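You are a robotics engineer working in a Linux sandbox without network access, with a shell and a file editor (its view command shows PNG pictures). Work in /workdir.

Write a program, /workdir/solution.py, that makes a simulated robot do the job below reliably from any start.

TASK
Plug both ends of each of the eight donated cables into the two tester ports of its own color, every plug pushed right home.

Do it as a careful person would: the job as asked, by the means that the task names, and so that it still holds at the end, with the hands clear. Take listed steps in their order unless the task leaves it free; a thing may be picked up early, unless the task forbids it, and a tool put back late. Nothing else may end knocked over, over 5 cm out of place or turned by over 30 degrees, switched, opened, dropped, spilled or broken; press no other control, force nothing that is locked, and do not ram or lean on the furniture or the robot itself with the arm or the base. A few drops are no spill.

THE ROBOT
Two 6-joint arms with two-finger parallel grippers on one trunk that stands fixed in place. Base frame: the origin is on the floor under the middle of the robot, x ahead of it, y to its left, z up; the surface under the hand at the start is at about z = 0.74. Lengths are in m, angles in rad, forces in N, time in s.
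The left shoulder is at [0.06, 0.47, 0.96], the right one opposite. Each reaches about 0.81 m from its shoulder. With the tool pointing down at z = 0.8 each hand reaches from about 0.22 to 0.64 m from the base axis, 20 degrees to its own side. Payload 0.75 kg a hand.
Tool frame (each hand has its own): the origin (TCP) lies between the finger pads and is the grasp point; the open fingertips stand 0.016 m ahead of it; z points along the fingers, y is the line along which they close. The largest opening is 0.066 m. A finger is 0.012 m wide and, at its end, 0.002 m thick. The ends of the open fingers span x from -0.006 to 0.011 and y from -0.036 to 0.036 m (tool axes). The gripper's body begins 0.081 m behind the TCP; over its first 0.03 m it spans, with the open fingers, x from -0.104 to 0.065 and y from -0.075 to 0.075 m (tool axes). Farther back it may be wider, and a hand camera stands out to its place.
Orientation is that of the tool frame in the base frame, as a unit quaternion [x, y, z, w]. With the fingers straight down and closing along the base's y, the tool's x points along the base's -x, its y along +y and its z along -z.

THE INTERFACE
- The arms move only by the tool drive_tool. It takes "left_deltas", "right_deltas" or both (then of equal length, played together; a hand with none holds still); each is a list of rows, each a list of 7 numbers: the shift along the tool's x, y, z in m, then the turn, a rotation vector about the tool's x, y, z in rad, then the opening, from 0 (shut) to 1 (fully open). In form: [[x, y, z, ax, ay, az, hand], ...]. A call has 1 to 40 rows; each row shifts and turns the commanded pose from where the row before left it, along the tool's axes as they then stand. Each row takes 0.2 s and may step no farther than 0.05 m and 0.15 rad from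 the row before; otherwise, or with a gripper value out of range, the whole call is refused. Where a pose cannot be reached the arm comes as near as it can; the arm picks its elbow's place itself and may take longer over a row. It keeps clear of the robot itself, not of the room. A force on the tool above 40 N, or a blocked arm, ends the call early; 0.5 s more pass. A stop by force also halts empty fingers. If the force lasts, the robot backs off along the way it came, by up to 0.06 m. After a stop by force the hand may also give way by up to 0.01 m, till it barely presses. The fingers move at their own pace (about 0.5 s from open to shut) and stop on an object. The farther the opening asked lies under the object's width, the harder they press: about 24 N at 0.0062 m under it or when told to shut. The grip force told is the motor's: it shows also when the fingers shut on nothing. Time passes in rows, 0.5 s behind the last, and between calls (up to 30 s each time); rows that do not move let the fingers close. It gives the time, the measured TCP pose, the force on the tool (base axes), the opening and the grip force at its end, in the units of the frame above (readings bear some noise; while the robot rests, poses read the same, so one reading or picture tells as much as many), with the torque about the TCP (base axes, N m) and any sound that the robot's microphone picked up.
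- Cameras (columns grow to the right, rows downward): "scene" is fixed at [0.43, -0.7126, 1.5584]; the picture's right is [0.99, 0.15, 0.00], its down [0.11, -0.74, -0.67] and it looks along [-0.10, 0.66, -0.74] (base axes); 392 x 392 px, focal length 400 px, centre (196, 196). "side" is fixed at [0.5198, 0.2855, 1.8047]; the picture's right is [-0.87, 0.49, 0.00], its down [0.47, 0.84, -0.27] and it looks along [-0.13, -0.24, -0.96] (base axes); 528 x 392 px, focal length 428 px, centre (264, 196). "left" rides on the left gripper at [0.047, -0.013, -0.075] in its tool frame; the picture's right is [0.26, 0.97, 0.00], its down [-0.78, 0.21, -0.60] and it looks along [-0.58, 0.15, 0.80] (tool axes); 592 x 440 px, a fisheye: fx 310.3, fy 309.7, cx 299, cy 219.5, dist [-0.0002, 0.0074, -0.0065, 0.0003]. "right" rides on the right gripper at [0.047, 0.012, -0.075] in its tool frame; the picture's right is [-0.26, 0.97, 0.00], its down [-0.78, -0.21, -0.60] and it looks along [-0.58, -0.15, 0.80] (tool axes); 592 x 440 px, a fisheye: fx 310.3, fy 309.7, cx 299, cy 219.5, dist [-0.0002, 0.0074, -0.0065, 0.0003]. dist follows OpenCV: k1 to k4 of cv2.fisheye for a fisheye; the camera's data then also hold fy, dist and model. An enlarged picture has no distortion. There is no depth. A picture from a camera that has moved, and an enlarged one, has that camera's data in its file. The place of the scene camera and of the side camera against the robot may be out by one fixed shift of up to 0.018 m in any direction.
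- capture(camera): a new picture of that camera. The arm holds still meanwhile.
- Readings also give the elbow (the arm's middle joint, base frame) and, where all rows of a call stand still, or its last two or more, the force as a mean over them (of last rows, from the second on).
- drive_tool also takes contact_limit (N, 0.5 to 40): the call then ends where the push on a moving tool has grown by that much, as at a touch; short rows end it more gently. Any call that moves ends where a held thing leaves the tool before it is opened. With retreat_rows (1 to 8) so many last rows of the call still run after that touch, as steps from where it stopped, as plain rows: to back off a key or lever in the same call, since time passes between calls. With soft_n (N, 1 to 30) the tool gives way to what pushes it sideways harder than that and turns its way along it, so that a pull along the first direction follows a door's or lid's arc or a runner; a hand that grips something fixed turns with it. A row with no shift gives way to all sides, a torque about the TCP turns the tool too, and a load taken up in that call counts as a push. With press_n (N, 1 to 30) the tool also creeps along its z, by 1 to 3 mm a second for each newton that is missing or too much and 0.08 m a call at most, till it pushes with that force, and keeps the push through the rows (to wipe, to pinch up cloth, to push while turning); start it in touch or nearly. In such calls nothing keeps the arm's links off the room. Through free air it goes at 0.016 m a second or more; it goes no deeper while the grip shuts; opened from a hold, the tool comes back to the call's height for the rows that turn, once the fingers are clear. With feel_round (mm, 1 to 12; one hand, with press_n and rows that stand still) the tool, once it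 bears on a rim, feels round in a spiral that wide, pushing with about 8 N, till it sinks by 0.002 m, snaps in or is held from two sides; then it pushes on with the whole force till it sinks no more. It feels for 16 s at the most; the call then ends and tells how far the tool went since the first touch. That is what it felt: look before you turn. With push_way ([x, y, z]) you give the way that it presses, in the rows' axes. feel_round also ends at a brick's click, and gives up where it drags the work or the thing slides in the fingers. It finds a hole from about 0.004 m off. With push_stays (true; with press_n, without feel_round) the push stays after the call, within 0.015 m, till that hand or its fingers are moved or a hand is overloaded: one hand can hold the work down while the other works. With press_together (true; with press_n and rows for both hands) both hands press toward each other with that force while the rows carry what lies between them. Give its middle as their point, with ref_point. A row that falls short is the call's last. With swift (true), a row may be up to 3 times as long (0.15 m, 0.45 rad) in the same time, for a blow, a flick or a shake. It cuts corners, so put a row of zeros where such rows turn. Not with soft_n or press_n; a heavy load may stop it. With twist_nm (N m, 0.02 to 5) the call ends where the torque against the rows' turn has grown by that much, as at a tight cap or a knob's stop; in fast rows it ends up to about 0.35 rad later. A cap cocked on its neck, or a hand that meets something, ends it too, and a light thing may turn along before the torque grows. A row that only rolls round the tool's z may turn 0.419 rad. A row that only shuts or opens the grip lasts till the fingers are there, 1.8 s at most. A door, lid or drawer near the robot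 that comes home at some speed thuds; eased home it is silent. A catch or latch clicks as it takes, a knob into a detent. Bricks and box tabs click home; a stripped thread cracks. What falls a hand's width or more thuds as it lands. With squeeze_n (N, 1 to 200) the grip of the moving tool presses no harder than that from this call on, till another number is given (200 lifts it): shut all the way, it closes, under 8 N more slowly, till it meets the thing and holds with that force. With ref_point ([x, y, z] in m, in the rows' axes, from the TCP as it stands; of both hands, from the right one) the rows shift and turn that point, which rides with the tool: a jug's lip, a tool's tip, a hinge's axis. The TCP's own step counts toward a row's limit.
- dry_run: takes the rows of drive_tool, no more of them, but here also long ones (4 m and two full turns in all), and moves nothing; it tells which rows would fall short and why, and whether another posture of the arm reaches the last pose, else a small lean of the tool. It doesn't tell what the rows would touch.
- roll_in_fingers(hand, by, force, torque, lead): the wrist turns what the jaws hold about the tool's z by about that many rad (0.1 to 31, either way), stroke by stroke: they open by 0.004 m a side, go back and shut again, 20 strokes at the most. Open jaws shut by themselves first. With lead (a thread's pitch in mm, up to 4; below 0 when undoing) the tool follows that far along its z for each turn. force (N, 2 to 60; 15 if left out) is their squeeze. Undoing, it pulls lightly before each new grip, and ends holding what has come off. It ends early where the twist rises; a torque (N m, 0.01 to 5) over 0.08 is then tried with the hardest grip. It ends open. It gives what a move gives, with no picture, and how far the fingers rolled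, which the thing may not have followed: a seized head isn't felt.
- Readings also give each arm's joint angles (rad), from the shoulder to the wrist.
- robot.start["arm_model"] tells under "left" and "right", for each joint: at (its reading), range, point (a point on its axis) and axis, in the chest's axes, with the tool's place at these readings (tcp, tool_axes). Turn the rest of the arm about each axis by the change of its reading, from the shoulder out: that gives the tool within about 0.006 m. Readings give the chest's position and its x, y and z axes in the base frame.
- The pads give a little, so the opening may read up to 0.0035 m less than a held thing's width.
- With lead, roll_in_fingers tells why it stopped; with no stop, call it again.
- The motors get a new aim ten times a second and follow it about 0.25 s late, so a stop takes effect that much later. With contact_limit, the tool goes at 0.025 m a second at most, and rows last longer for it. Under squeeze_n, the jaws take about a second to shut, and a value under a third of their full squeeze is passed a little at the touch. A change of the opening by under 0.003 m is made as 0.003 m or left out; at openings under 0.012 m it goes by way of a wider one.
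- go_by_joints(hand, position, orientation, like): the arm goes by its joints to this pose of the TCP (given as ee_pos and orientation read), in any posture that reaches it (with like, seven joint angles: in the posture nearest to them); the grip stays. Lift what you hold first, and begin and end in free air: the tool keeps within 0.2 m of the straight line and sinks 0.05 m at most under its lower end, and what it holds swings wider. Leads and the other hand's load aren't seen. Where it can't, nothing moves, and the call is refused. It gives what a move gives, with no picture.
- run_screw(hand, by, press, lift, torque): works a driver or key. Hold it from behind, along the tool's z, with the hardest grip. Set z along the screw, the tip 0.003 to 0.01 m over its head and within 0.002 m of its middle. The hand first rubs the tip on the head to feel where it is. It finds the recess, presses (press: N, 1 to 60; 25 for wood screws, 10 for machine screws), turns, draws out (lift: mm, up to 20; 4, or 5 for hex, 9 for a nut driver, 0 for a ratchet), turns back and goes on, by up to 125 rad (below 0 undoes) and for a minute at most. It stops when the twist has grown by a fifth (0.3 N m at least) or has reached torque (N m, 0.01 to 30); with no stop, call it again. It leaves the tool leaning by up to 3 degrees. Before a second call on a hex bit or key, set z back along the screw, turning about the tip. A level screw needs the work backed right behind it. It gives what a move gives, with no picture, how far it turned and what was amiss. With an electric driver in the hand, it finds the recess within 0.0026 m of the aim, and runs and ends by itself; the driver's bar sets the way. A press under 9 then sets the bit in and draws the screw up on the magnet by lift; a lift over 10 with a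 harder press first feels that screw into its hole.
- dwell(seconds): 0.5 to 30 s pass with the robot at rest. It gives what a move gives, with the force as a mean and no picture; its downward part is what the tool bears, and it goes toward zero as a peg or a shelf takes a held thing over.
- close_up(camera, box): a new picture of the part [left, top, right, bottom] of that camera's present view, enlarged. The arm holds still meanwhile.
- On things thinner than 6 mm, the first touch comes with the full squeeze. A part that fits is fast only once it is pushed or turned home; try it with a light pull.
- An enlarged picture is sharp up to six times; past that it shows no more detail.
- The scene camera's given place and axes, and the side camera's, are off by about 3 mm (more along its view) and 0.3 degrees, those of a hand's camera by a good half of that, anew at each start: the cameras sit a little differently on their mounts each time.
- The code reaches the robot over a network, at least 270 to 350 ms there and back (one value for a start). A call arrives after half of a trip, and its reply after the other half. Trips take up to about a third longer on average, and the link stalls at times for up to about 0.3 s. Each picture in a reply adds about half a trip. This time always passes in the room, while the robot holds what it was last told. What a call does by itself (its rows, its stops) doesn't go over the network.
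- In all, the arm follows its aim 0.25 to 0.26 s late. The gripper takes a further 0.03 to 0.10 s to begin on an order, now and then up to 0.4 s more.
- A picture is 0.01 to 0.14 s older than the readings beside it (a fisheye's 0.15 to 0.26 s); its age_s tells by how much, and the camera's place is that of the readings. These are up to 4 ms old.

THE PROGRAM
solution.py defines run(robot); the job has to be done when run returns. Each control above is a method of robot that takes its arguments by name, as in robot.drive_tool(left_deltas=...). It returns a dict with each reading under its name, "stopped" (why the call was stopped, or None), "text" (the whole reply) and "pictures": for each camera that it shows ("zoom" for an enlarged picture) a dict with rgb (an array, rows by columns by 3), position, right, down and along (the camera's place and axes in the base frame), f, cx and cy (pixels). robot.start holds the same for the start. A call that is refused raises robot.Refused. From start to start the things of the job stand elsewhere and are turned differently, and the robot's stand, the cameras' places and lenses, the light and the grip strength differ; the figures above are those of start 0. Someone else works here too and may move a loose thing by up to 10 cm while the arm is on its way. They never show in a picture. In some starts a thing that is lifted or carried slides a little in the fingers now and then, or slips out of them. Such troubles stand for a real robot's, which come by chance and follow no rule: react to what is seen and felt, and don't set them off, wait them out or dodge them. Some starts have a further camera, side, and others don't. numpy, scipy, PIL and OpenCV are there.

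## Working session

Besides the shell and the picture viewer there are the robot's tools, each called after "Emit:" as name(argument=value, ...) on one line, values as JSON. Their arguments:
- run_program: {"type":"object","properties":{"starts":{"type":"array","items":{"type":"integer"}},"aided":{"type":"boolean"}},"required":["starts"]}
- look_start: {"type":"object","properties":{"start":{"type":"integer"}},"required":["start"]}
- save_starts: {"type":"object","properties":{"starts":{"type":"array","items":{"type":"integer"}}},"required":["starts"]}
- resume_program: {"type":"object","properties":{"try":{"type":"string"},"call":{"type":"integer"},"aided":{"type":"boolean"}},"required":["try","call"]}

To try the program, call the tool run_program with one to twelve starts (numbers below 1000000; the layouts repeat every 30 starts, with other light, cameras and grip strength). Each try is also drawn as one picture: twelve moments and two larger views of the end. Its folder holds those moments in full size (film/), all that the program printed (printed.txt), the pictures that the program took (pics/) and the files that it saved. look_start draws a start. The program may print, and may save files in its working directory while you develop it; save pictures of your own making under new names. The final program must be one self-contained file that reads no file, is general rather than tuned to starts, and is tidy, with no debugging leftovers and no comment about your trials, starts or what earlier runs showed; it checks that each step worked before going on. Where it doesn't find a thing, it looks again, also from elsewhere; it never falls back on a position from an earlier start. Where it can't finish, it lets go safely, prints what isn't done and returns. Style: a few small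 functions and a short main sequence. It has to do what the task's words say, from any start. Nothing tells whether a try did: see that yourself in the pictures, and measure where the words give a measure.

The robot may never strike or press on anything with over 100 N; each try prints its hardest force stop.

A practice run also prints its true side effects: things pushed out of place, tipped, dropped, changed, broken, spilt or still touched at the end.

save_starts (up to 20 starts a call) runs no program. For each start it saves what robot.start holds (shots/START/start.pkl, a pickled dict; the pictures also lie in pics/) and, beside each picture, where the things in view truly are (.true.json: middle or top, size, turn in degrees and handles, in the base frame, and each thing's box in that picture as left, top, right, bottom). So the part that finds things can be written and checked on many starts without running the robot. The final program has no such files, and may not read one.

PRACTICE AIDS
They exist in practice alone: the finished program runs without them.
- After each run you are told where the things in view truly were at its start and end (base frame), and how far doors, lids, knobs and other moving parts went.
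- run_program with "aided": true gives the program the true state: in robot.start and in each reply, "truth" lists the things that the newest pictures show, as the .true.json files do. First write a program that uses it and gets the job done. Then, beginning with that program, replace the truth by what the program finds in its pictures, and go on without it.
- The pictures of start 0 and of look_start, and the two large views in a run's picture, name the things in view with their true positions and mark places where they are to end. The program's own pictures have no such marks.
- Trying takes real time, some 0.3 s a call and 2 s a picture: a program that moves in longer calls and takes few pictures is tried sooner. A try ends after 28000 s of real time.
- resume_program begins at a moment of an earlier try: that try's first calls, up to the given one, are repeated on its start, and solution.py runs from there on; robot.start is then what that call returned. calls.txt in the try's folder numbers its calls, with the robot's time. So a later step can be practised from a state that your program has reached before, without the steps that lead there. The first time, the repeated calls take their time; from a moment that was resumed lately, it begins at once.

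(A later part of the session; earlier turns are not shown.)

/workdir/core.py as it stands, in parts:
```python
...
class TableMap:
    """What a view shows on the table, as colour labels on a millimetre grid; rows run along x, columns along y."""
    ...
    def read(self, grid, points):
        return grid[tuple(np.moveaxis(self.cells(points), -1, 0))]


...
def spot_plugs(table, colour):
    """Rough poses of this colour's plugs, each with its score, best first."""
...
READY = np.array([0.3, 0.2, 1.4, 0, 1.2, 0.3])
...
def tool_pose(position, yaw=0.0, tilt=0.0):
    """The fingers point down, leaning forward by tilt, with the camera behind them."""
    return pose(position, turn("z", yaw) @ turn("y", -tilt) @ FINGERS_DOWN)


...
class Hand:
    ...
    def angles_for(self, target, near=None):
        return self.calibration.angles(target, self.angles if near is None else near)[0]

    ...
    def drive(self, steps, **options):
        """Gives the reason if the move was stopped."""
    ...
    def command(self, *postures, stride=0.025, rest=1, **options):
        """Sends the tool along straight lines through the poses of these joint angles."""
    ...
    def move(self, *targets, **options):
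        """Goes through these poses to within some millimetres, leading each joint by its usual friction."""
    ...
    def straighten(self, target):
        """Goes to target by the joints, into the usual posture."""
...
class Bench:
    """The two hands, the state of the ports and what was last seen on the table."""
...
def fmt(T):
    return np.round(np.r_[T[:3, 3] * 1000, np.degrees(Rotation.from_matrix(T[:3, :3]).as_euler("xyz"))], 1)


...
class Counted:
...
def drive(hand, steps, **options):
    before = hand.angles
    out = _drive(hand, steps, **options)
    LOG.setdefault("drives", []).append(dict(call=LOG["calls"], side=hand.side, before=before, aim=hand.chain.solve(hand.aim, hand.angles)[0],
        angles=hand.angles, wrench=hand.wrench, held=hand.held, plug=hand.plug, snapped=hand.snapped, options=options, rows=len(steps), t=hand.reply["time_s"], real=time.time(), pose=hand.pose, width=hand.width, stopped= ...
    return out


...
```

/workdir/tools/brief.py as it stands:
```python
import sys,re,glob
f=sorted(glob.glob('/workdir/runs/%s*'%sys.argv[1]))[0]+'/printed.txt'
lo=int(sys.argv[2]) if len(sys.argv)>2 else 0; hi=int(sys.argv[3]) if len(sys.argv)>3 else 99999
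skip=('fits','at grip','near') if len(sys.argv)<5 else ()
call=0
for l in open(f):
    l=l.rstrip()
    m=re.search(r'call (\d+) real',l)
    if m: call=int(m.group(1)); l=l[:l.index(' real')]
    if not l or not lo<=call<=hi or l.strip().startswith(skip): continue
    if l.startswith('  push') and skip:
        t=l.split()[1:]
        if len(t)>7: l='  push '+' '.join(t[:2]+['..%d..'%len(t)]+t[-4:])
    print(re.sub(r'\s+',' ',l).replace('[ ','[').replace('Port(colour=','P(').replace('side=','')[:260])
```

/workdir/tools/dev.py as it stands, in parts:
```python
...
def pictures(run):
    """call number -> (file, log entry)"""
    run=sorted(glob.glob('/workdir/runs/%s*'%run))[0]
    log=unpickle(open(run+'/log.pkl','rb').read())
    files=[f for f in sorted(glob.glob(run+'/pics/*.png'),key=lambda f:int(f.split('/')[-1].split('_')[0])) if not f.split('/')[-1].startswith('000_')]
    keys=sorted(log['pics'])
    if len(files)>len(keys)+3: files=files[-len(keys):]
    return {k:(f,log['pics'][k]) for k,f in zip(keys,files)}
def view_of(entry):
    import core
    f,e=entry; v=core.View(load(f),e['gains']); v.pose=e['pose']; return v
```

```bash
cd /workdir; pkill -f "v/mem.log"; pkill -f "sleep 120"; sed -n '3p;10p;20p;30p' v/mem.log; tail -2 v/mem.log; cat > tools/sum.py <<'EOF'
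import sys,glob,re
from collections import Counter
tot=Counter()
for d in sorted(glob.glob('/workdir/runs/%s*'%sys.argv[1])):
    L=open(d+'/printed.txt').read().splitlines(); call=0; col=''; ev=[]; c=Counter()
    for l in L:
        m=re.search(r'^(\w+) t=\d+ call (\d+) real (\d+)',l)
        if m: col,call,real=m.group(1),int(m.group(2)),int(m.group(3))
        if 'SETBACK' in l: ev.append("%s@%d:%s"%(col[:3],call,l.split('SETBACK ')[1][:34])); tot[l.split('SETBACK ')[1][:30]]+=1
        if 'MIRAGE' in l: ev.append("%s@%d:mirage"%(col[:3],call)); tot['mirage']+=1
        for k in ('clear','spread','wait'):
            if l.startswith(' '+k): c[k]+=1
        if l.startswith('  to '): c['moves']+=1
        if l.startswith('  insert'): c['insert']+=1
        if l.startswith('  press width'): c['press']+=1
        if l.startswith('  push') and l.endswith('SNAP'): c['snap']+=1
    nd=[re.sub(r'Not done: the (\w+) plug in the (\w).*',r'\1-\2',l) for l in L if l.startswith('Not done')]
    print(d[-7:],"real",real,[l for l in L if l.startswith('cpu')],dict(c),"NOT DONE" if nd else "OK",*nd)
    if len(sys.argv)<3:
        out=[]
        for e in ev:
            if out and out[-1][0].split(':',1)[1]==e.split(':',1)[1] and out[-1][0][:3]==e[:3]: out[-1][1]+=1
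            else: out.append([e,1])
        print("     ","; ".join(e+(" x%d"%n if n>1 else "") for e,n in out))
print(tot)
EOF
python3 tools/sum.py 027
```

```text
23:10:40 Mem: 3984 1447 2237 13 534 2537 n=37
23:24:40 Mem: 3984 1534 1987 13 706 2450 n=37
23:44:41 Mem: 3984 1006 2583 13 650 2978 n=19
00:04:41 Mem: 3984 333 3667 13 215 3650 n=1
00:04:41 Mem: 3984 333 3667 13 215 3650 n=1
00:06:41 Mem: 3984 301 3742 13 129 3683 n=1
start31 real 2018 ['cpu 86'] {'clear': 7, 'moves': 12, 'insert': 16, 'snap': 16, 'spread': 2, 'wait': 1, 'press': 6} OK
      blu@163:stopped in row 18 (left hand): the
start34 real 1904 ['cpu 70'] {'clear': 5, 'moves': 9, 'insert': 20, 'snap': 16, 'wait': 1, 'spread': 3, 'press': 1} OK
      pin@409:the plug has swung in the fingers; ora@903:the arm fell short x3
start35 real 2110 ['cpu 97'] {'clear': 5, 'moves': 11, 'insert': 16, 'snap': 15, 'spread': 3, 'wait': 1} NOT DONE orange-l
      blu@136:the fingers met something; gre@639:the plug is out of reach x3; ora@916:the arm fell short; ora@937:the plug can't be found x11
start36 real 2806 ['cpu 104'] {'clear': 6, 'moves': 10, 'insert': 27, 'snap': 14, 'spread': 2, 'wait': 1, 'press': 9} NOT DONE orange-l orange-r
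      pur@469:stopped in row 18 (right hand): th; ora@892:the arm fell short x12
start37 real 2286 ['cpu 88'] {'clear': 7, 'moves': 11, 'insert': 27, 'snap': 15, 'spread': 4, 'wait': 1} NOT DONE orange-l
      blu@157:the fingers met something; ora@878:the arm fell short x12
start39 real 2326 ['cpu 117'] {'insert': 16, 'snap': 13, 'spread': 4, 'clear': 3, 'moves': 8} NOT DONE blue-l blue-r green-r
      blu@98:there is no place to lay the plug x3; blu@137:the arm fell short; yel@207:the fingers don't hold the plug by; yel@227:the arm fell short; gre@748:the fingers met something; gre@767:the plug is out of reach; gre@784:the fingers met something x2; blu@943:the plug can't be found x4; gre@1021:the plug can't be found x4; blu@1104:the plug can't be found x4; gre@1182:the plug can't be found x4
start40 real 2011 ['cpu 94'] {'clear': 6, 'moves': 9, 'insert': 17, 'snap': 15, 'wait': 1, 'spread': 3, 'press': 1} NOT DONE orange-l
      blu@329:the arm fell short; ora@907:the arm fell short; ora@929:the plug can't be found x11
start41 real 2362 ['cpu 84'] {'clear': 6, 'moves': 10, 'insert': 20, 'snap': 16, 'spread': 4, 'press': 1, 'wait': 1} OK
      blu@142:the fingers met something x3; ora@1050:the arm fell short x4
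start42 real 3276 ['cpu 122'] {'clear': 4, 'moves': 18, 'insert': 22, 'snap': 15, 'spread': 6, 'press': 15, 'wait': 1} NOT DONE white-r
      yel@363:the arm fell short; pur@534:stopped in row 18 (right hand): th; whi@559:the fingers don't hold the plug by; ora@1087:the arm fell short; whi@1337:the fingers missed the plug x2; whi@1376:the fingers met something; whi@1395:stopped in row 11 (right hand): th x2; whi@1531:the plug doesn't show in the finge; whi@1552:the fingers missed the plug x2
start43 real 2111 ['cpu 76'] {'clear': 5, 'moves': 8, 'insert': 24, 'snap': 16, 'spread': 2, 'press': 1} OK
      ora@858:the arm fell short x8
start44 real 2832 ['cpu 127'] {'clear': 11, 'moves': 12, 'insert': 21, 'snap': 16, 'wait': 1, 'spread': 3, 'press': 2} OK
      yel@216:the fingers don't hold the plug by; gre@814:the plug is out of reach x4; ora@875:there is no place to lay the plug x4; gre@932:the plug is out of reach; ora@1105:the arm fell short x4
start45 real 1765 ['cpu 71'] {'clear': 6, 'moves': 11, 'insert': 16, 'snap': 16, 'wait': 1, 'spread': 4, 'press': 2} OK
      blu@288:the fingers met something
Counter({'the arm fell short': 50, "the plug can't be found": 38, 'the fingers met something': 10, 'the plug is out of reach': 9, 'there is no place to lay the p': 7, 'the fingers missed the plug': 4, "the fingers don't hold the plu": 3, 'stopped in row 18 (right hand)': 2, 'stopped in row 11 (right hand)': 2, 'stopped in row 18 (left hand):': 1, 'the plug has swung in the fing': 1, "the plug doesn't show in the f": 1})
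```

```bash
cd /workdir && python3 tools/brief.py 027_start43 800 930 | cut -c1-200; cat tools/drives.py; python3 tools/drives.py 027_start43 858 880
```

```text
orange t=1311 call 802
 survey 2 ora(-201 81 0) ora(-196 31 7)
 inspect large jack [-195.6 31.9 7.4 0. -0. 8.8] share 0.93
 insert P(4, -1) right effort 28 tilt 29 roll 0
 width 13.6 of 14.7 along -2.0 gaps [12. 12.]
 measure [0.5 0.5 0.8 0. -0.3 -0. ] share 0.34
 measure [-0.2 0.1 0.1 0. 0.1 -0. ] share 0.36
 push -0.2,-0.1,0.4@0/7 1.2,-0.3,-0.4@0/9 ..26.. 25.3,0.5,1.6@18/20 28.0,0.5,1.4@13/22 29.8,0.4,1.4@11/20 SNAP
orange t=1401 call 858
 survey 2 ora(-194 74 82)
 inspect large jack [-196.3 70.1 7.4 0. -0. 81.7] share 0.93
 insert P(4, 1) right effort 29 tilt 40 roll 0
 width 13.4 of 14.7 along -2.0 gaps [12. 12.]
 measure [-0.1 0.7 1. -0. -0.6 -0. ] share 0.41
 missed by 129 872
 SETBACK the arm fell short
 missed by 123 873
 recover the arm fell short
 recover stopped in row 14 (right hand): the held thing left the tool; the commanded pose is now the measured one
orange t=1443 call 878
 missed by 10 879
 port 1 [0. 0. 0. 0. 0. 0.] share 0.00
 port -1 [0.2 0.1 0.3 0. 0.1 -0.5] share 0.28
 survey 2 ora(-275 -126 157)
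 inspect large jack [-276.8 -125.2 7.4 0. -0. 159.1] share 0.93
 insert P(4, 1) right effort 29 tilt 45 roll 0
 width 13.6 of 14.7 along -2.0 gaps [12. 12.]
 measure [-1.1 1. 0.9 0. -0.8 -0. ] share 0.45
 missed by 156 895
 SETBACK the arm fell short
 missed by 40 896
 recover the arm fell short
 missed by 40 897
 recover the arm fell short
 missed by 41 899
 recover the arm fell short
orange t=1490 call 901
 missed by 10 902
 port 1 [0. 0. 0. 0. 0. 0.] share 0.00
 port -1 [0.4 0.2 0.3 -0. 0.1 0.1] share 0.28
 survey 2 ora(-225 -68 119)
 inspect large jack [-225.1 -69.4 7.4 0. -0. 121.4] share 0.93
 insert P(4, 1) right effort 29 tilt 45 roll 0
 width 13.6 of 14.7 along -2.0 gaps [12. 12.]
 measure [-1.4 0.7 0.7 0. -0.6 -0. ] share 0.45
 missed by 148 918
 SETBACK the arm fell short
 missed by 27 919
 recover the arm fell short
 missed by 26 920
 recover the arm fell short
 missed by 28 922
 recover the arm fell short
orange t=1534 call 924
 missed by 8 925
 port 1 [0. 0. 0. 0. 0. 0.] share 0.00
 port -1 [0.2 0.1 0.3 0. 0.1 -1.2] share 0.28
 survey 2 ora(-217 -33 105)
 missed by 8 932
 inspect large jack [-217.7 -33.9 7.4 -0. -0. 107.6] share 0.94
 insert P(4, 1) right effort 29 tilt 45 roll 0
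 width 13.6 of 14.7 along -2.0 gaps [12. 12.]
 measure [-0.8 0.9 1.1 0. -0.5 0. ] share 0.45
 missed by 147 942
 SETBACK the arm fell short
 missed by 22 943
 missed by 113 944
 recover the arm fell short
 missed by 94 945
 recover the arm fell short
 missed by 94 947
 recover the arm fell short
"""usage: drives.py run lo hi"""
import sys; sys.path[:0]=['/workdir','/workdir/tools']
from dev import *
from core import *
def chains(run):
    import re
    s=int(re.search(r'start(\d+)',folder(run)).group(1))
    st=pickle.load(open('/workdir/shots/%d/start.pkl'%(s%30),'rb'))
    return {k:Chain(st,k) for k in ('left','right')}
def sensed(ch,d): return SAG-d['wrench']@ch[d['side']].forward(d['angles'])[1]/STIFFNESS
if __name__=='__main__':
    np.set_printoptions(precision=1,suppress=True,linewidth=220)
    L=log_of(sys.argv[1]); ch=chains(sys.argv[1])
    for d in L['drives']:
        if int(sys.argv[2])<=d['call']<=int(sys.argv[3]):
            print(d['call'],d['side'][0],d['rows'],'S' if 'soft_n' in d['options'] else 'F' if 'press_n' in d['options'] else '-',fmt(d['pose']),'q',np.round(d['angles'],2).tolist(),'lag',np.round(1000*(d['aim']-d['angles'])).astype(int),'sensed',np.round(1000*sensed(ch,d)).astype(int),'F',np.round(d['wrench'][:3]),'w%.1f'%(1000*d['width']),(d['stopped'] or '')[:50])
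858 r 5 - [-30.2 -65.9  98.9 179.9  29.2 179.4] q [0.83, 0.56, 1.62, -0.62, 0.72, 1.28] lag [  0 -32   5 -11  -3   3] sensed [  0 -17  -7  -5   0  -1] F [ 0.  0. -5.] w22.5 
859 r 11 - [-251.6  -44.4  189.7 -179.5   -0.1 -179.6] q [1.1, 0.23, 1.72, -0.03, 1.22, 1.12] lag [  0 -24  15   6  -5  -3] sensed [  3 -10   4   4  18   4] F [ 3.  4. -3.] w65.5 
861 r 6 - [-148.2  -44.2  190.1 -179.7   -0.5  179.8] q [0.9, 0.41, 1.45, -0.03, 1.32, 0.93] lag [ -2  -5  10   0 -12  -3] sensed [ -1  -9 -14   0 -32  -3] F [-6. -8. -1.] w65.5 
863 r 16 - [-196.6   50.5   80.5  179.5   14.4  -98. ] q [1.05, 0.58, 1.57, 0.11, 0.79, -0.45] lag [11 -1  5  0 -5 -2] sensed [  1  -3  -6   1 -20  -3] F [-3. -5.  3.] w50.5 
866 r 8 - [-195.8   49.3   44.4 -179.2   40.5  -98.3] q [0.98, 0.58, 1.94, 1.62, 0.29, -1.98] lag [ -4   3  12   5   8 -12] sensed [ 1  0  0  0 -3  0] F [-1. -3.  4.] w23.5 
867 r 4 S [-195.3   53.7   36.6 -179.7   40.5  -98.3] q [0.98, 0.61, 1.92, 1.65, 0.3, -2.0] lag [ 6  2  7  3 -3 -6] sensed [-1  0 -3  2 -6  0] F [-2. -5.  5.] w23.5 
868 r 5 S [-199.    50.1   34.4 -179.8   39.9  -98.4] q [0.98, 0.6, 1.93, 1.65, 0.29, -2.0] lag [ 4  1  8 -3  4 -5] sensed [ 3  0 -3  1 -4 -1] F [-2. -5.  5.] w23.5 
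869 r 5 S [-197.3   62.3   19.9 -179.5   39.9  -97.5] q [0.99, 0.66, 1.88, 1.67, 0.29, -2.03] lag [ 3  0 11  7  7 -6] sensed [-3 -1 -4  1 -5 -3] F [-3. -5.  5.] w23.5 
870 r 3 - [-198.4   63.    19.8 -179.8   39.7  -97.6] q [0.99, 0.66, 1.87, 1.64, 0.29, -2.0] lag [  1  -1  15  35   4 -34] sensed [-1 -3 -5  3 -2  2] F [-2. -4.  3.] w13.4 
872 r 29 - [-196.6   41.5   52.5  179.8   38.5 -117.9] q [1.07, 0.52, 1.99, 2.77, 0.05, -2.78] lag [   6   26   13  281   18 -272] sensed [  3 -13   5  -1  -4  -1] F [ 4.  6. -5.] w13.4 
873 r 14 - [-293.6  -14.5   81.1 -178.7   39.2  -58.6] q [0.94, 0.38, 2.13, 1.12, 0.7, -2.08] lag [ 135  140 -142 1658 -650 -699] sensed [ 20 -12   5  -5  29 -12] F [ 5.  4. -6.] w13.4 
874 r 14 - [-296.6 -125.7  108.9 -177.3   38.     2.3] q [0.8, 0.37, 1.98, 0.46, 1.32, -2.59] lag [0 0 0 0 0 0] sensed [ 5 -5  5 -4  8 -2] F [ 3.  2. -0.] w0.0 stopped in row 14 (right hand): the held thing lef
875 r 3 - [-296.7 -125.8  109.1 -177.1   38.     2.5] q [0.8, 0.37, 1.98, 0.46, 1.32, -2.59] lag [ 0  1 -1 -1  1  3] sensed [-1 -7 -1  2  1 -3] F [-1. -0. -1.] w18.1 
876 r 4 - [-283.1 -127.7  146.  -176.8   37.6    3. ] q [0.78, 0.31, 1.92, 0.44, 1.44, -2.56] lag [  4 -13 -11   0   4  11] sensed [ -2 -11  -4   4   5   3] F [-1. -1. -4.] w18.1 
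878 r 2 - [-200.3 -262.7  249.1 -179.8    0.1 -179.7] q [0.54, -0.25, 2.08, -0.03, 1.33, 0.56] lag [ -5 -18  -8   0   2   6] sensed [ 0 -8  3  0 13  4] F [ 3.  2. -2.] w18.1 
879 r 12 - [-100.8  -48.7  130.8 -179.3   14.4 -179.9] q [0.9, 0.47, 1.57, -0.28, 0.98, 1.05] lag [  9  -5 -20  -4   3   5] sensed [  8  -8 -13  -2 -32   3] F [-5. -8.  1.] w65.9 
```

```bash
cd /workdir && python3 tools/brief.py 027_start39 20 260 | cut -c1-220; python3 tools/maps.py 027_start39 20-260 80 520 4
```

```text
red t=37 call 22
 survey 2 red(-109 220 37) red(-113 248 29)
 inspect USB-A [-114.6 247.6 5.4 0. 0. 31.2] share 0.94
 insert P(0, 1) left effort 26 tilt 20 roll 0
 width 15.7 of 17.0 along -2.0 gaps [12. 8.5]
 measure [1.2 -0.1 -0.1 0. -0.1 -0. ] share 0.40
 measure [-0. -0. -0.4 0. -0.2 0. ] share 0.40
 push -0.3,0.3,0.1@0/8 0.7,-0.5,0.1@0/9 ..12.. 6.0,0.1,-0.1@9/20 6.6,0.1,-0.2@9/22 8.9,0.3,0.3@10/18 SNAP
red t=98 call 60
 survey 2 red(-67 231 -37) yel(-104 110 -45) yel(-87 135 -7)
 inspect USB-C [-69.1 233.2 5.1 0. -0. -38.1] share 0.94
 insert P(0, -1) left effort 26 tilt 20 roll 0
 width 12.8 of 14.0 along -2.0 gaps [12. 12.]
 measure [0.5 0.3 0.2 0. -0.4 -0. ] share 0.36
 measure [0.2 -0.1 -0.1 0. -0.6 0. ] share 0.35
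 push -0.6,-0.2,0.8@0/10 0.1,-0.2,0.4@0/12 ..10.. 2.5,-0.1,0.6@7/18 4.3,0.1,0.5@9/19 6.3,0.3,0.6@8/20 SNAP
red t=151 call 95
 port 1 [0.5 0.3 0. -0. 0. -0.4] share 0.28
 port -1 [0.7 0.2 0.2 -0. 0. -1.4] share 0.31
blue t=153 call 98
 survey 4 blu(-59 366 -180) blu(-33 397 -37) yel(-85 135 -7) yel(-107 113 -37) ora(-125 75 22) ora(-100 29 15)
 spread
 missed by 16 107
 inspect network [-52.7 359.9 6.9 -0. -0. -30.6] share 0.95
 SETBACK there is no place to lay the plug
blue t=177 call 109
 missed by 11 110
 port 1 [0. 0. 0. 0. 0. 0.] share 0.00
 port -1 [0. 0. 0. 0. 0. 0.] share 0.00
 survey 4 blu(-63 367 -180) blu(-29 403 -22) yel(-84 135 -7) yel(-106 112 -37) ora(-125 75 22) ora(-100 29 15)
 spread
 missed by 15 121
 inspect network [-52.6 360.1 6.9 -0. -0. -30.6] share 0.95
 SETBACK there is no place to lay the plug
blue t=210 call 123
 missed by 10 124
 port 1 [0. 0. 0. 0. 0. 0.] share 0.00
 port -1 [0. 0. 0. 0. 0. 0.] share 0.00
 survey 4 blu(-33 398 -37) blu(-63 367 -180) yel(-85 135 -7) yel(-106 112 -37) ora(-125 76 22) ora(-100 31 22)
 spread
 missed by 14 135
 inspect network [-52.6 360. 6.9 -0. -0. -30.6] share 0.95
 SETBACK there is no place to lay the plug
blue t=242 call 137
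 missed by 10 138
 port 1 [0. 0. 0. 0. 0. 0.] share 0.00
 port -1 [0. 0. 0. 0. 0. 0.] share 0.00
 survey 4 blu(-33 398 -37) blu(-63 367 -180) yel(-106 112 -37) yel(-85 135 -7) ora(-125 76 22) ora(-100 29 15)
 missed by 11 149
 inspect network [-34.9 402. 6.9 0. -0. -30.6] share 0.94
 insert P(1, 1) left effort 26 tilt 25 roll 0
 width 13.9 of 15.0 along -2.0 gaps [12. 12.]
 measure [0.9 0.3 0.5 -0. -0.4 0. ] share 0.40
 missed by 156 159
 SETBACK the arm fell short
 missed by 149 160
 recover the arm fell short
 missed by 147 161
 recover the arm fell short
 missed by 152 163
 recover the arm fell short
yellow t=308 call 165
 survey 2 yel(-105 112 -37) yel(-86 135 -7) gre(-94 -18 0) gre(-93 -55 0) ora(-127 75 22) ora(-101 31 22)
 inspect small jack [-88.8 135. 6.1 -0. -0. -6.4] share 0.90
 insert P(2, 1) left effort 28 tilt 29 roll 0
 width 11.0 of 12.2 along -2.0 gaps [12. 12.]
 measure [0.2 0.4 0.5 -0. -0.1 -0. ] share 0.31
 measure [-0.1 -0.1 0.3 -0. 0. -0. ] share 0.29
 push 0.5,-0.0,-0.3@0/11 0.5,-0.1,-0.3@0/14 ..16.. 11.1,0.3,-0.3@10/21 11.4,0.4,-0.3@11/24 13.3,0.4,-0.4@12/22 SNAP
yellow t=372 call 207
 survey 2 yel(-76 99 -82) gre(-95 -18 0) gre(-93 -52 7) ora(-127 76 22) ora(-101 30 22)
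 inspect small jack [-76.9 101.7 6.1 -0. -0. -79.3] share 0.89
 insert P(2, -1) left effort 29 tilt 45 roll 0
 width 5.2 of 12.2 along -2.0 gaps [12. 12.]
 SETBACK the fingers don't hold the plug by its sides
 missed by 146 222
 recover the arm fell short
 missed by 27 223
 recover the arm fell short
 missed by 33 225
 recover the arm fell short
yellow t=414 call 227
 port 1 [-0.6 0. 0.2 0. 0. -0.1] share 0.25
 port -1 [0. 0. 0. 0. 0. 0.] share 0.00
 survey 2 yel(-257 35 -135) gre(-95 -18 0) gre(-93 -52 7) ora(-126 75 22) ora(-100 31 22)
 missed by 8 235
 inspect small jack [-255.4 39.6 10.7 3.2 12.7 -129.8] share 0.84
 insert P(2, -1) left effort 29 tilt 45 roll 0
 width 11.3 of 12.2 along -2.0 gaps [8.5 12. ]
 measure [-0.5 -0.5 -0.4 0. -0.3 0. ] share 0.37
 missed by 105 245
 SETBACK the arm fell short
 missed by 109 247
 recover the arm fell short
 missed by 70 248
 recover the arm fell short
 missed by 73 250
 recover the arm fell short
yellow t=465 call 252
 missed by 8 253
 port 1 [-0.2 0.2 0.2 0. 0. -0.7] share 0.25
 port -1 [0. 0. 0. 0. 0. 0.] share 0.00
 survey 2 yel(-196 13 -75) gre(-95 -18 0) gre(-93 -55 0) ora(-126 75 22) ora(-101 31 22)
 inspect small jack [-197.2 15.8 6.1 -0. -0. -71.7] share 0.90
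 insert P(2, -1) left effort 29 tilt 29 roll 0
 width 11.0 of 12.2 along -2.0 gaps [12. 12.]
 measure [-0. 0.3 0.6 -0. -0.1 -0. ] share 0.31
 measure [-0.2 0.2 0.4 -0. 0.3 -0. ] share 0.30
 push 0.5,0.0,-0.3@0/9 0.8,0.0,-0.6@0/14 ..15.. 10.1,0.4,0.5@8/18 12.2,0.2,0.5@10/17 13.5,0.3,0.5@9/20 SNAP
10
```

View /workdir/v/a.png

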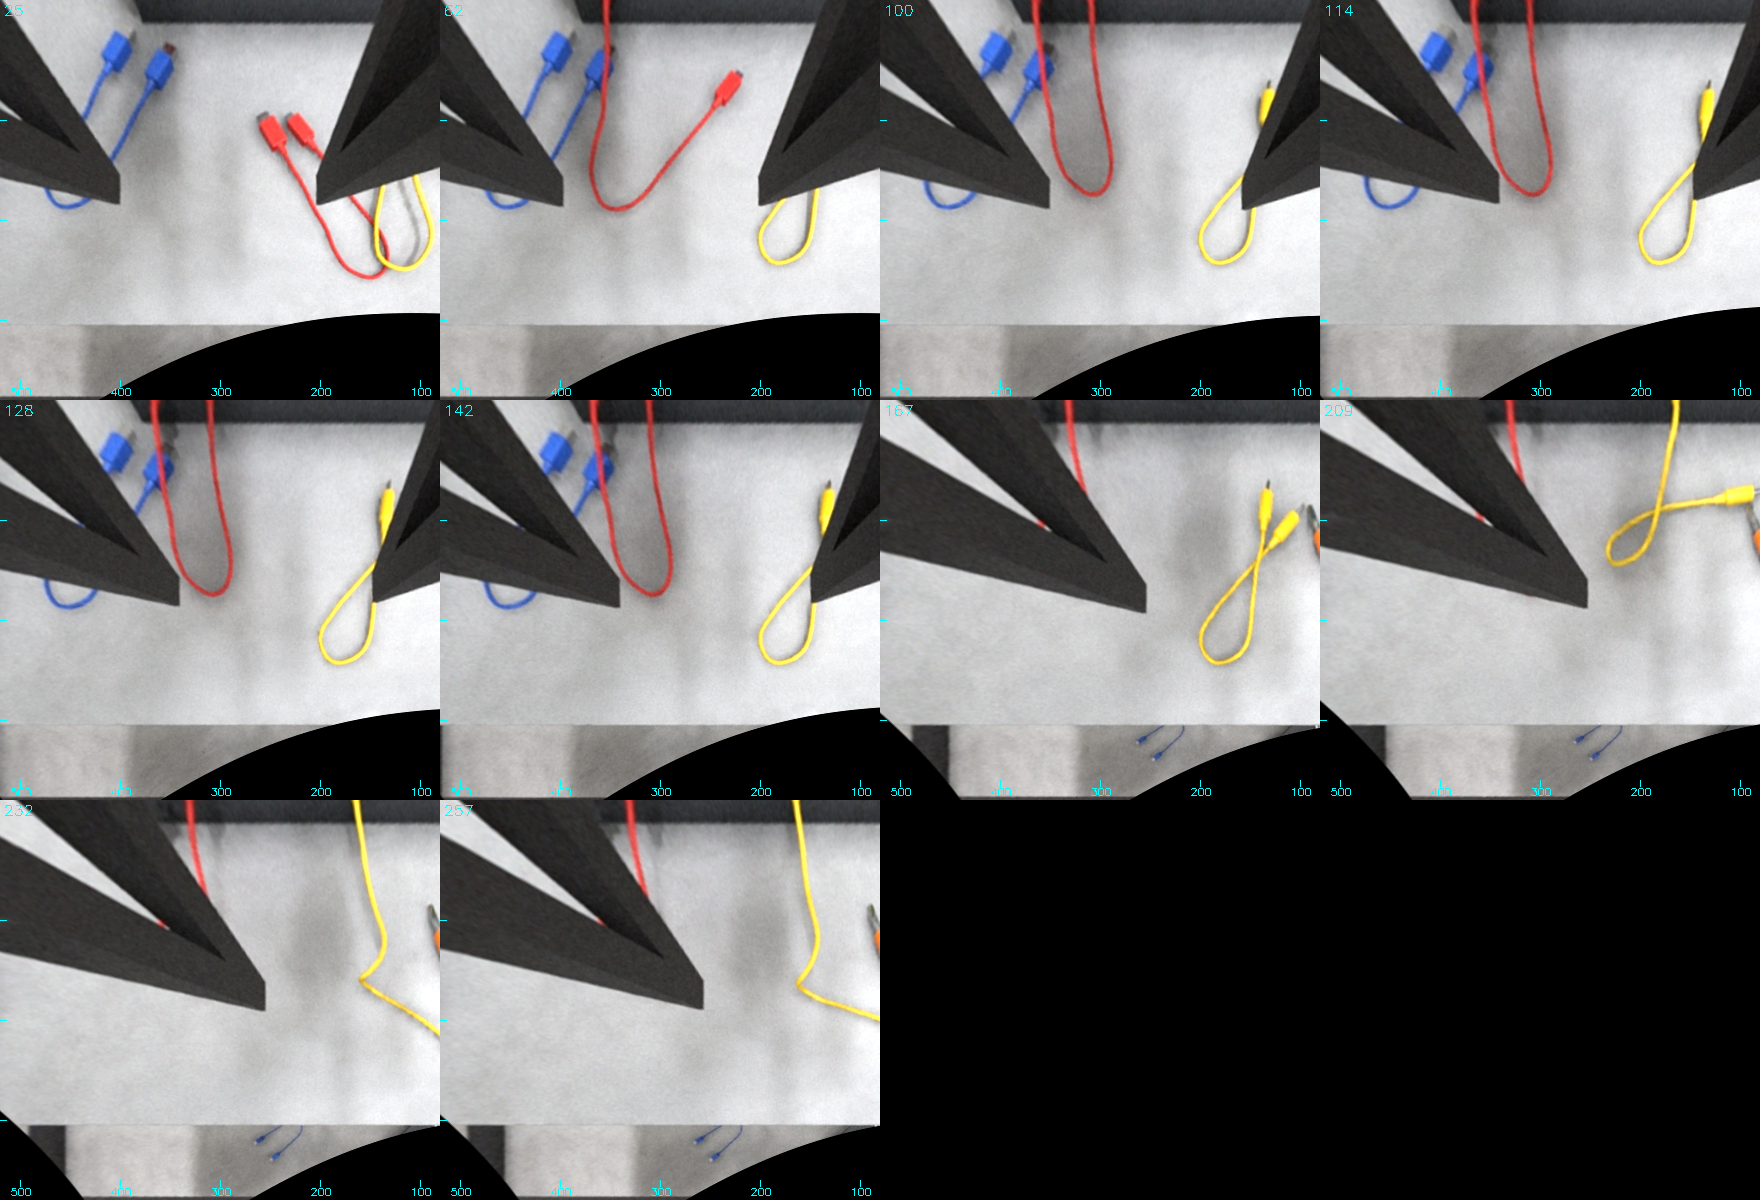

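```bash
cd /workdir && python3 tools/drives.py 027_start39 149 165 | cut -c1-230; python3 - <<'EOF'
import sys; sys.path[:0]=['/workdir','/workdir/tools']
from dev import *
from core import *
P=pictures('027_start39')
for n in P:
    if n<=110 and P[n][1]['kind']=='look' and P[n][1]['tool'][2,3]>0.17 and P[n][1]['side']=='left':
        t=TableMap(view_of(P[n])); print(n,fmt(P[n][1]['tool'])[:3],[("%.2f"%s,fmt(w)[[0,1,5]]) for s,w in spot_plugs(t,1)],[("%.2f"%s,fmt(w)[[0,1,5]]) for s,w in spot_plugs(t,2)])
EOF
grep -n "^15[89] \|^16[0-4] " runs/027_start39/calls.txt | cut -c1-300
```

```text
149 l 16 - [ -58.   407.1   79.6 -178.6   14.5  143.5] q [-0.0, 0.38, 1.93, 0.28, 0.65, -0.82] lag [-11   3 -12 -15   0  -9] sensed [ -5  -8 -12   2 -26  -1] F [-8. -0.  2.] w49.6 
152 l 6 - [ -49.5  408.4   42.8 -179.3   25.   150. ] q [-0.03, 0.45, 2.06, 0.73, 0.35, -1.18] lag [ -3  -3  12 -15  -4   2] sensed [ 2  0  2 -1 -2 -1] F [-1.  1.  4.] w23.8 
153 l 4 S [ -43.5  405.2   36.2 -179.7   25.6  149.7] q [-0.03, 0.48, 2.04, 0.78, 0.33, -1.23] lag [  0  -3  -4 -38   2  28] sensed [  1  -3  -7   2 -12  -1] F [-6.  1.  4.] w23.8 
154 l 5 S [-45.6 409.1  38.9 179.8  24.8 149. ] q [-0.03, 0.46, 2.04, 0.72, 0.34, -1.19] lag [  0  -2   0 -17  -3  12] sensed [  0  -5 -10   4 -16   3] F [-7.  1.  4.] w23.8 
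155 l 5 S [-46.3 407.8  37.7 180.   24.9 149.4] q [-0.03, 0.47, 2.05, 0.73, 0.33, -1.19] lag [ -3  -2   0 -12  -1   5] sensed [  0  -7 -11   4 -17   1] F [-7.  1.  2.] w23.8 
156 l 5 S [ -38.6  404.5   20.5 -179.9   25.   149.7] q [-0.02, 0.53, 2.01, 0.79, 0.31, -1.24] lag [-3 -4  3 -9 -2 -3] sensed [  3  -4  -7   2 -12  -1] F [-6.  1.  4.] w23.8 
157 l 3 - [ -37.3  404.1   21.  -180.    25.2  149.4] q [-0.02, 0.53, 2.01, 0.8, 0.31, -1.26] lag [ -3  -5   6 -17  -2   9] sensed [ -5  -2  -4   0 -11  -1] F [-4. -1.  4.] w13.9 
159 l 35 - [-173.1  346.1   60.1 -179.8   26.3  161.1] q [0.28, 0.15, 2.54, 1.48, 0.02, -1.5] lag [ 227  394 -624 1052 -395 -568] sensed [  7  -8 -10   0   3  -1] F [-5.  3.  1.] w13.9 
160 l 17 - [-251.   470.2   83.2 -179.5   28.3  142. ] q [-0.51, -0.06, 2.71, 1.03, 0.53, -2.06] lag [ 792  206 -178  452 -513  567] sensed [ 0 -9 -1 -2  5 -6] F [ 2. -0. -4.] w13.9 
161 l 16 - [-283.   611.4  104.6  179.    30.6  122.1] q [-1.06, 0.14, 2.31, 0.56, 1.01, -2.41] lag [ 546 -213  403  471 -484  348] sensed [ -8  -7  -8  -1 -16  -7] F [-1. -5.  2.] w13.9 
162 l 3 - [-283.1  611.6  104.6  179.1   30.7  122. ] q [-1.06, 0.14, 2.31, 0.56, 1.02, -2.41] lag [ 546 -215  405  472 -486  348] sensed [-1 -6 -3  1 -6  0] F [-1. -2.  0.] w22.9 
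163 l 9 - [-267.5  769.4  157.   176.3   32.5  101. ] q [-1.17, 0.5, 1.51, 0.36, 1.57, -2.58] lag [  82 -467  738  145 -418  232] sensed [ -2 -14  -8   5  -3  -1] F [-2. -4. -4.] w22.9 
165 l 2 - [-200.2  298.1  247.7  179.7   -0.2 -179.8] q [0.47, -0.1, 1.94, -0.01, 1.31, 0.5] lag [  3 -23  -2   1  -1  -1] sensed [ 4 -7  8  4 22  2] F [ 7. -2.  0.] w22.9 
3 [-251.5  268.5  201.6] [('0.94', array([-37., 397., -45.])), ('0.94', array([-55. , 356.5, -45. ]))] [('0.94', array([-102. ,  115. ,  -22.5]))]
5 [-249.4  155.1  180.9] [('0.93', array([ -49. ,  354.5, -142.5])), ('0.93', array([ -30.5,  395.5, -135. ]))] [('1.10', array([-77. , 130.5,   7.5])), ('0.89', array([-105. ,  119. ,   -7.5]))]
7 [-248.6   20.1  178.6] [('0.87', array([ -49.,  354., -135.])), ('0.81', array([-84.5, 425.5, -30. ])), ('0.78', array([ -43.,  413., -165.])), ('0.76', array([-98. , 387.5, 150. ]))] [('1.00', array([-104.5,  116. ,  -22.5])), ('0.83', array([-136.5,  127. ,  172.5]))]
25 [-250.1  280.4  191.8] [('0.91', array([-55. , 356.5, -45. ])), ('0.90', array([-40. , 397.5, -52.5]))] [('0.84', array([-236.5,  137.5, -157.5]))]
27 [-150.   279.9  187.2] [('0.96', array([-53. , 356.5, -37.5])), ('0.81', array([-28., 402.,   0.]))] [('0.99', array([-104.5,  116.5,  -22.5]))]
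62 [-251.2  278.1  191.2] [('0.96', array([ -61.5,  366. , -180. ])), ('0.94', array([-38. , 398.5, -45. ]))] []
64 [-149.9  277.8  188.8] [('0.97', array([-60.5, 365. , 172.5])), ('0.83', array([-30.5, 402.5,   7.5]))] [('1.10', array([-105.,  111.,  -45.])), ('1.07', array([-87.5, 135. ,  -7.5])), ('0.90', array([-122.5,  131. ,  120. ])), ('0.81', array([-147. ,  145.5,  157.5]))]
100 [-250.5  230.5  188.5] [('1.00', array([ -59.5,  366.5, -180. ])), ('0.94', array([-37., 397., -45.]))] [('1.05', array([-82.5, 133. , -15. ]))]
102 [-148.7  224.1  191.5] [] [('1.18', array([-106.5,  111.5,  -45. ])), ('1.01', array([-91.5, 135. ,  -7.5])), ('0.90', array([-123.,  131.,  120.])), ('0.81', array([-146. ,  145. ,  157.5]))]
104 [-200.5  343.3  192.9] [('0.97', array([-34. , 397.5, -37.5])), ('0.95', array([-57.5, 362.5, 172.5]))] [('0.99', array([-105.,  110.,  -45.])), ('0.92', array([-121.,  129.,  120.])), ('0.81', array([-146. ,  144.5,  157.5])), ('0.80', array([-107.5,  136. ,    0. ]))]
106 [-199.9  108.4  185.9] [] [('1.23', array([-85.5, 135. ,  -7.5])), ('1.23', array([-107.5,  113.5,  -37.5])), ('0.86', array([-153. ,  148.5,  150. ])), ('0.81', array([-122.5,  130. ,  120. ]))]
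158:158 285.3 s close_up
159:159 290.4 s drive_tool
160:160 294.7 s drive_tool
161:161 298.8 s drive_tool
162:162 300.9 s drive_tool
163:163 303.6 s drive_tool
164:164 306.9 s go_by_joints
```

```bash
cd /workdir && grep -rhi "reach\|short" runs/0[0-2]*/printed.txt | grep -v "^  SETBACK\|recover" | sed 's/[0-9.-]\+/N/g' | cut -c1-260 | sort | uniq -c | sort -rn | head -20; cat > solution.py <<'EOF'
import sys; sys.path[:0]=['/workdir']
from core import *
def run(robot):
    robot=Counted(robot)
    b=Bench(robot); h=b.hands[0]
    h.move(tool_pose([-0.1,0.4,0.2],0,0.4))
    h.move(tool_pose([-0.05,0.4,0.08],-0.52,0.44))
    print(h.angles)
    h.command(h.angles_for(tool_pose([-0.17,0.4,0.1],-0.52,0.44)),h.angles_for(tool_pose([-0.17,0.25,0.1],0,0.44),READY))
    print(h.reply['text'], fmt(h.pose), h.angles)
    h.drive([np.zeros(6)]*2); print(h.reply['text'], fmt(h.pose))
    h.drive([np.r_[0,0,-0.004,0,0,0]]*2); print(h.reply['text'], fmt(h.pose))
    h.aim=h.read
    h.straighten(tool_pose([-0.1,0.3,0.25],0,0.2))
    h.drive([np.r_[0,0,-0.04,0,0,0]]*10); print(h.reply['text'], fmt(h.pose))
    h.drive([np.r_[0,0,0.04,0,0,0]]*1); print(h.reply['text'], fmt(h.pose))
EOF
```

```text
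      3 coreNSetback: the arm fell short
      3     raise Setback("the arm fell short")
      1 left hand would fall short: row N (row N: the arm is stretched; short by N m and N rad; no clear posture reaches the last pose from here)
      1 every row is in reach
      1 [ N N  N  N    N  N] [N  N  N N N   N] ['stopped', 'text', 'right hand would fall short', 'pictures'] right hand would fall short: row N (row N: the arm can't take that pose from this posture; short by N m and N rad; another posture of the arm reaches the last
      1 [ N N  N   N    N  N] [N  N  N N N  N  ] ['stopped', 'text', 'right hand would fall short', 'pictures'] right hand would fall short: row N (row N: the arm can't take that pose from this posture; short by N m and N rad; another posture of the arm reaches the la
      1 [ N N  N   N    N  N] [ N  N  N N  N  N] ['stopped', 'text', 'right hand would fall short', 'pictures'] right hand would fall short: row N (row N: the arm would meet the robot's body; short by N m and N rad; no clear posture reaches the last pose from here; it
      1 (N, N, N, N, 'left hand would fall short: row N, N, N, N, N, N, N, N, N, N, N, N, N, N, N, N, N, N (row N: joint N at its end (N is at the shoulder); short by N m and N rad; no clear posture reaches the last pose from here)')
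```

Emit:
run_program(starts=[9])

```text
start 9: the program ran to its end; ended at 21 s after 9 calls; force stops 0; side effects: none; picture: runs/028_start9/film.png
truly, at the start (base frame, m): red cable middle [0.35, 0.209, 0.743]; red plug middle [0.43, 0.277, 0.745], turned -59.0 degrees; red plug middle [0.433, 0.249, 0.745], turned -51.0 degrees; blue cable middle [0.418, 0.46, 0.743]; blue plug middle [0.511, 0.431, 0.747], turned -121.0 degrees; blue plug middle [0.493, 0.389, 0.747], turned -121.0 degrees; yellow cable middle [0.359, 0.154, 0.752]; yellow plug middle [0.463, 0.16, 0.748], turned 103.0 degrees; yellow plug middle [0.44, 0.146, 0.746], turned 68.0 degrees; green cable middle [0.351, -0.017, 0.745]; green plug middle [0.447, 0.011, 0.746], turned -87.0 degrees; green plug middle [0.448, -0.024, 0.746], turned -82.0 degrees; orange cable middle [0.341, 0.044, 0.745]; orange plug middle [0.425, 0.109, 0.747], turned -68.0 degrees; orange plug middle [0.451, 0.065, 0.747], turned -69.0 degrees; white cable middle [0.37, -0.077, 0.744]
truly, at the end (base frame, m): red cable middle [0.35, 0.209, 0.743]; red plug middle [0.43, 0.277, 0.745], turned -59.0 degrees; red plug middle [0.433, 0.249, 0.745], turned -51.0 degrees; blue cable middle [0.418, 0.46, 0.743]; blue plug middle [0.511, 0.431, 0.747], turned -121.0 degrees; blue plug middle [0.493, 0.389, 0.747], turned -121.0 degrees; yellow cable middle [0.359, 0.154, 0.752]; yellow plug middle [0.463, 0.16, 0.748], turned 103.0 degrees; yellow plug middle [0.44, 0.146, 0.746], turned 68.0 degrees; green cable middle [0.351, -0.017, 0.745]; green plug middle [0.447, 0.011, 0.746], turned -87.0 degrees; green plug middle [0.448, -0.024, 0.746], turned -82.0 degrees; orange cable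 middle [0.341, 0.044, 0.745]; orange plug middle [0.425, 0.109, 0.747], turned -68.0 degrees; orange plug middle [0.451, 0.065, 0.747], turned -69.0 degrees; white cable middle [0.37, -0.077, 0.744]
 0.007, 0.212]
left_force: [0.8, 0.6, -4.6]
left_torque: [-0.11, -0.08, 0.0]
left_width: 0.066
left_grasp_force: 0.0
left_joint angles: [0.717, 0.124, 0.0, 2.306, -0.661, 0.489, 1.319]
left_elbow: [0.133, 0.407, 1.2499]
right_ee_pos: [0.3241, -0.1411, 1.0396]
right_orientation: [-0.003, 1.0, -0.009, -0.007]
right_force: [-0.4, -1.0, 0.1]
right_torque: [-0.02, 0.03, 0.01]
right_width: 0.066
right_grasp_force: 0.1
right_joint angles: [0.895, 0.229, 0.0, 1.339, 0.0, 1.595, 0.89]
right_elbow: [0.1389, -0.372, 1.239]
left joints allow a turn about the tool's z of: [4.363, -1.745]
chest position: [-0.0, 0.0003, 0.9599]
chest axes: [[1.0, 0.0, 0.0], [0.0, 1.0, 0.0], [0.0, 0.0, 1.0]] [-175.2  252.1  101.   179.7   24.3 -179.5]
time_s: 19.7
left_ee_pos: [0.3756, 0.335, 1.2714]
left_orientation: [-0.023, 0.994, -0.002, 0.105]
left_force: [-8.3, 4.5, -12.5]
left_torque: [-0.13, -0.06, 0.01]
left_width: 0.066
left_grasp_force: 0.1
left_joint angles: [0.457, 0.134, 0.0, 0.625, -0.113, 2.192, 0.428]
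left_elbow: [0.1491, 0.4261, 1.249]
left hand out of reach, approached as far as the arm can: row 8 (row 8: joint 5 at its end (1 is at the shoulder); short by 0.036 m and 0.0 rad)
right_ee_pos: [0.3241, -0.1411, 1.0393]
right_orientation: [-0.003, 1.0, -0.008, -0.006]
right_force: [2.1, 3.2, 2.0]
right_torque: [-0.09, 0.05, -0.01]
right_width: 0.066
right_grasp_force: 0.0
right_joint angles: [0.895, 0.229, 0.0, 1.34, 0.0, 1.593, 0.89]
right_elbow: [0.1389, -0.372, 1.239]
left joints allow a turn about the tool's z of: [3.491, -2.618]
chest position: [-0.0, 0.0003, 0.9599]
chest axes: [[1.0, 0.0, 0.0], [0.0, 1.0, 0.0], [0.0, 0.0, 1.0]] [-158.8  304.4  531.1 -179.5   11.9 -179.4]
time_s: 20.8
left_ee_pos: [0.387, 0.3298, 1.2314]
left_orientation: [-0.014, 0.995, 0.001, 0.101]
left_force: [7.6, -4.1, 9.2]
left_torque: [0.07, 0.01, -0.07]
left_width: 0.066
left_grasp_force: 0.1
left_joint angles: [0.457, 0.044, 0.0, 0.925, -0.101, 1.991, 0.435]
left_elbow: [0.1251, 0.4381, 1.257]
right_ee_pos: [0.3241, -0.1411, 1.0393]
right_orientation: [-0.003, 1.0, -0.008, -0.006]
right_force: [2.1, 2.3, 1.9]
right_torque: [-0.02, 0.09, -0.01]
right_width: 0.066
right_grasp_force: 0.1
right_joint angles: [0.895, 0.229, 0.0, 1.34, 0.0, 1.593, 0.89]
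right_elbow: [0.1389, -0.372, 1.239]
left joints allow a turn about the tool's z of: [3.491, -2.618]
chest position: [-0.0, 0.0003, 0.9599]
chest axes: [[1.0, 0.0, 0.0], [0.0, 1.0, 0.0], [0.0, 0.0, 1.0]] [-147.7  298.8  491.1 -180.    11.4  179.5]
```

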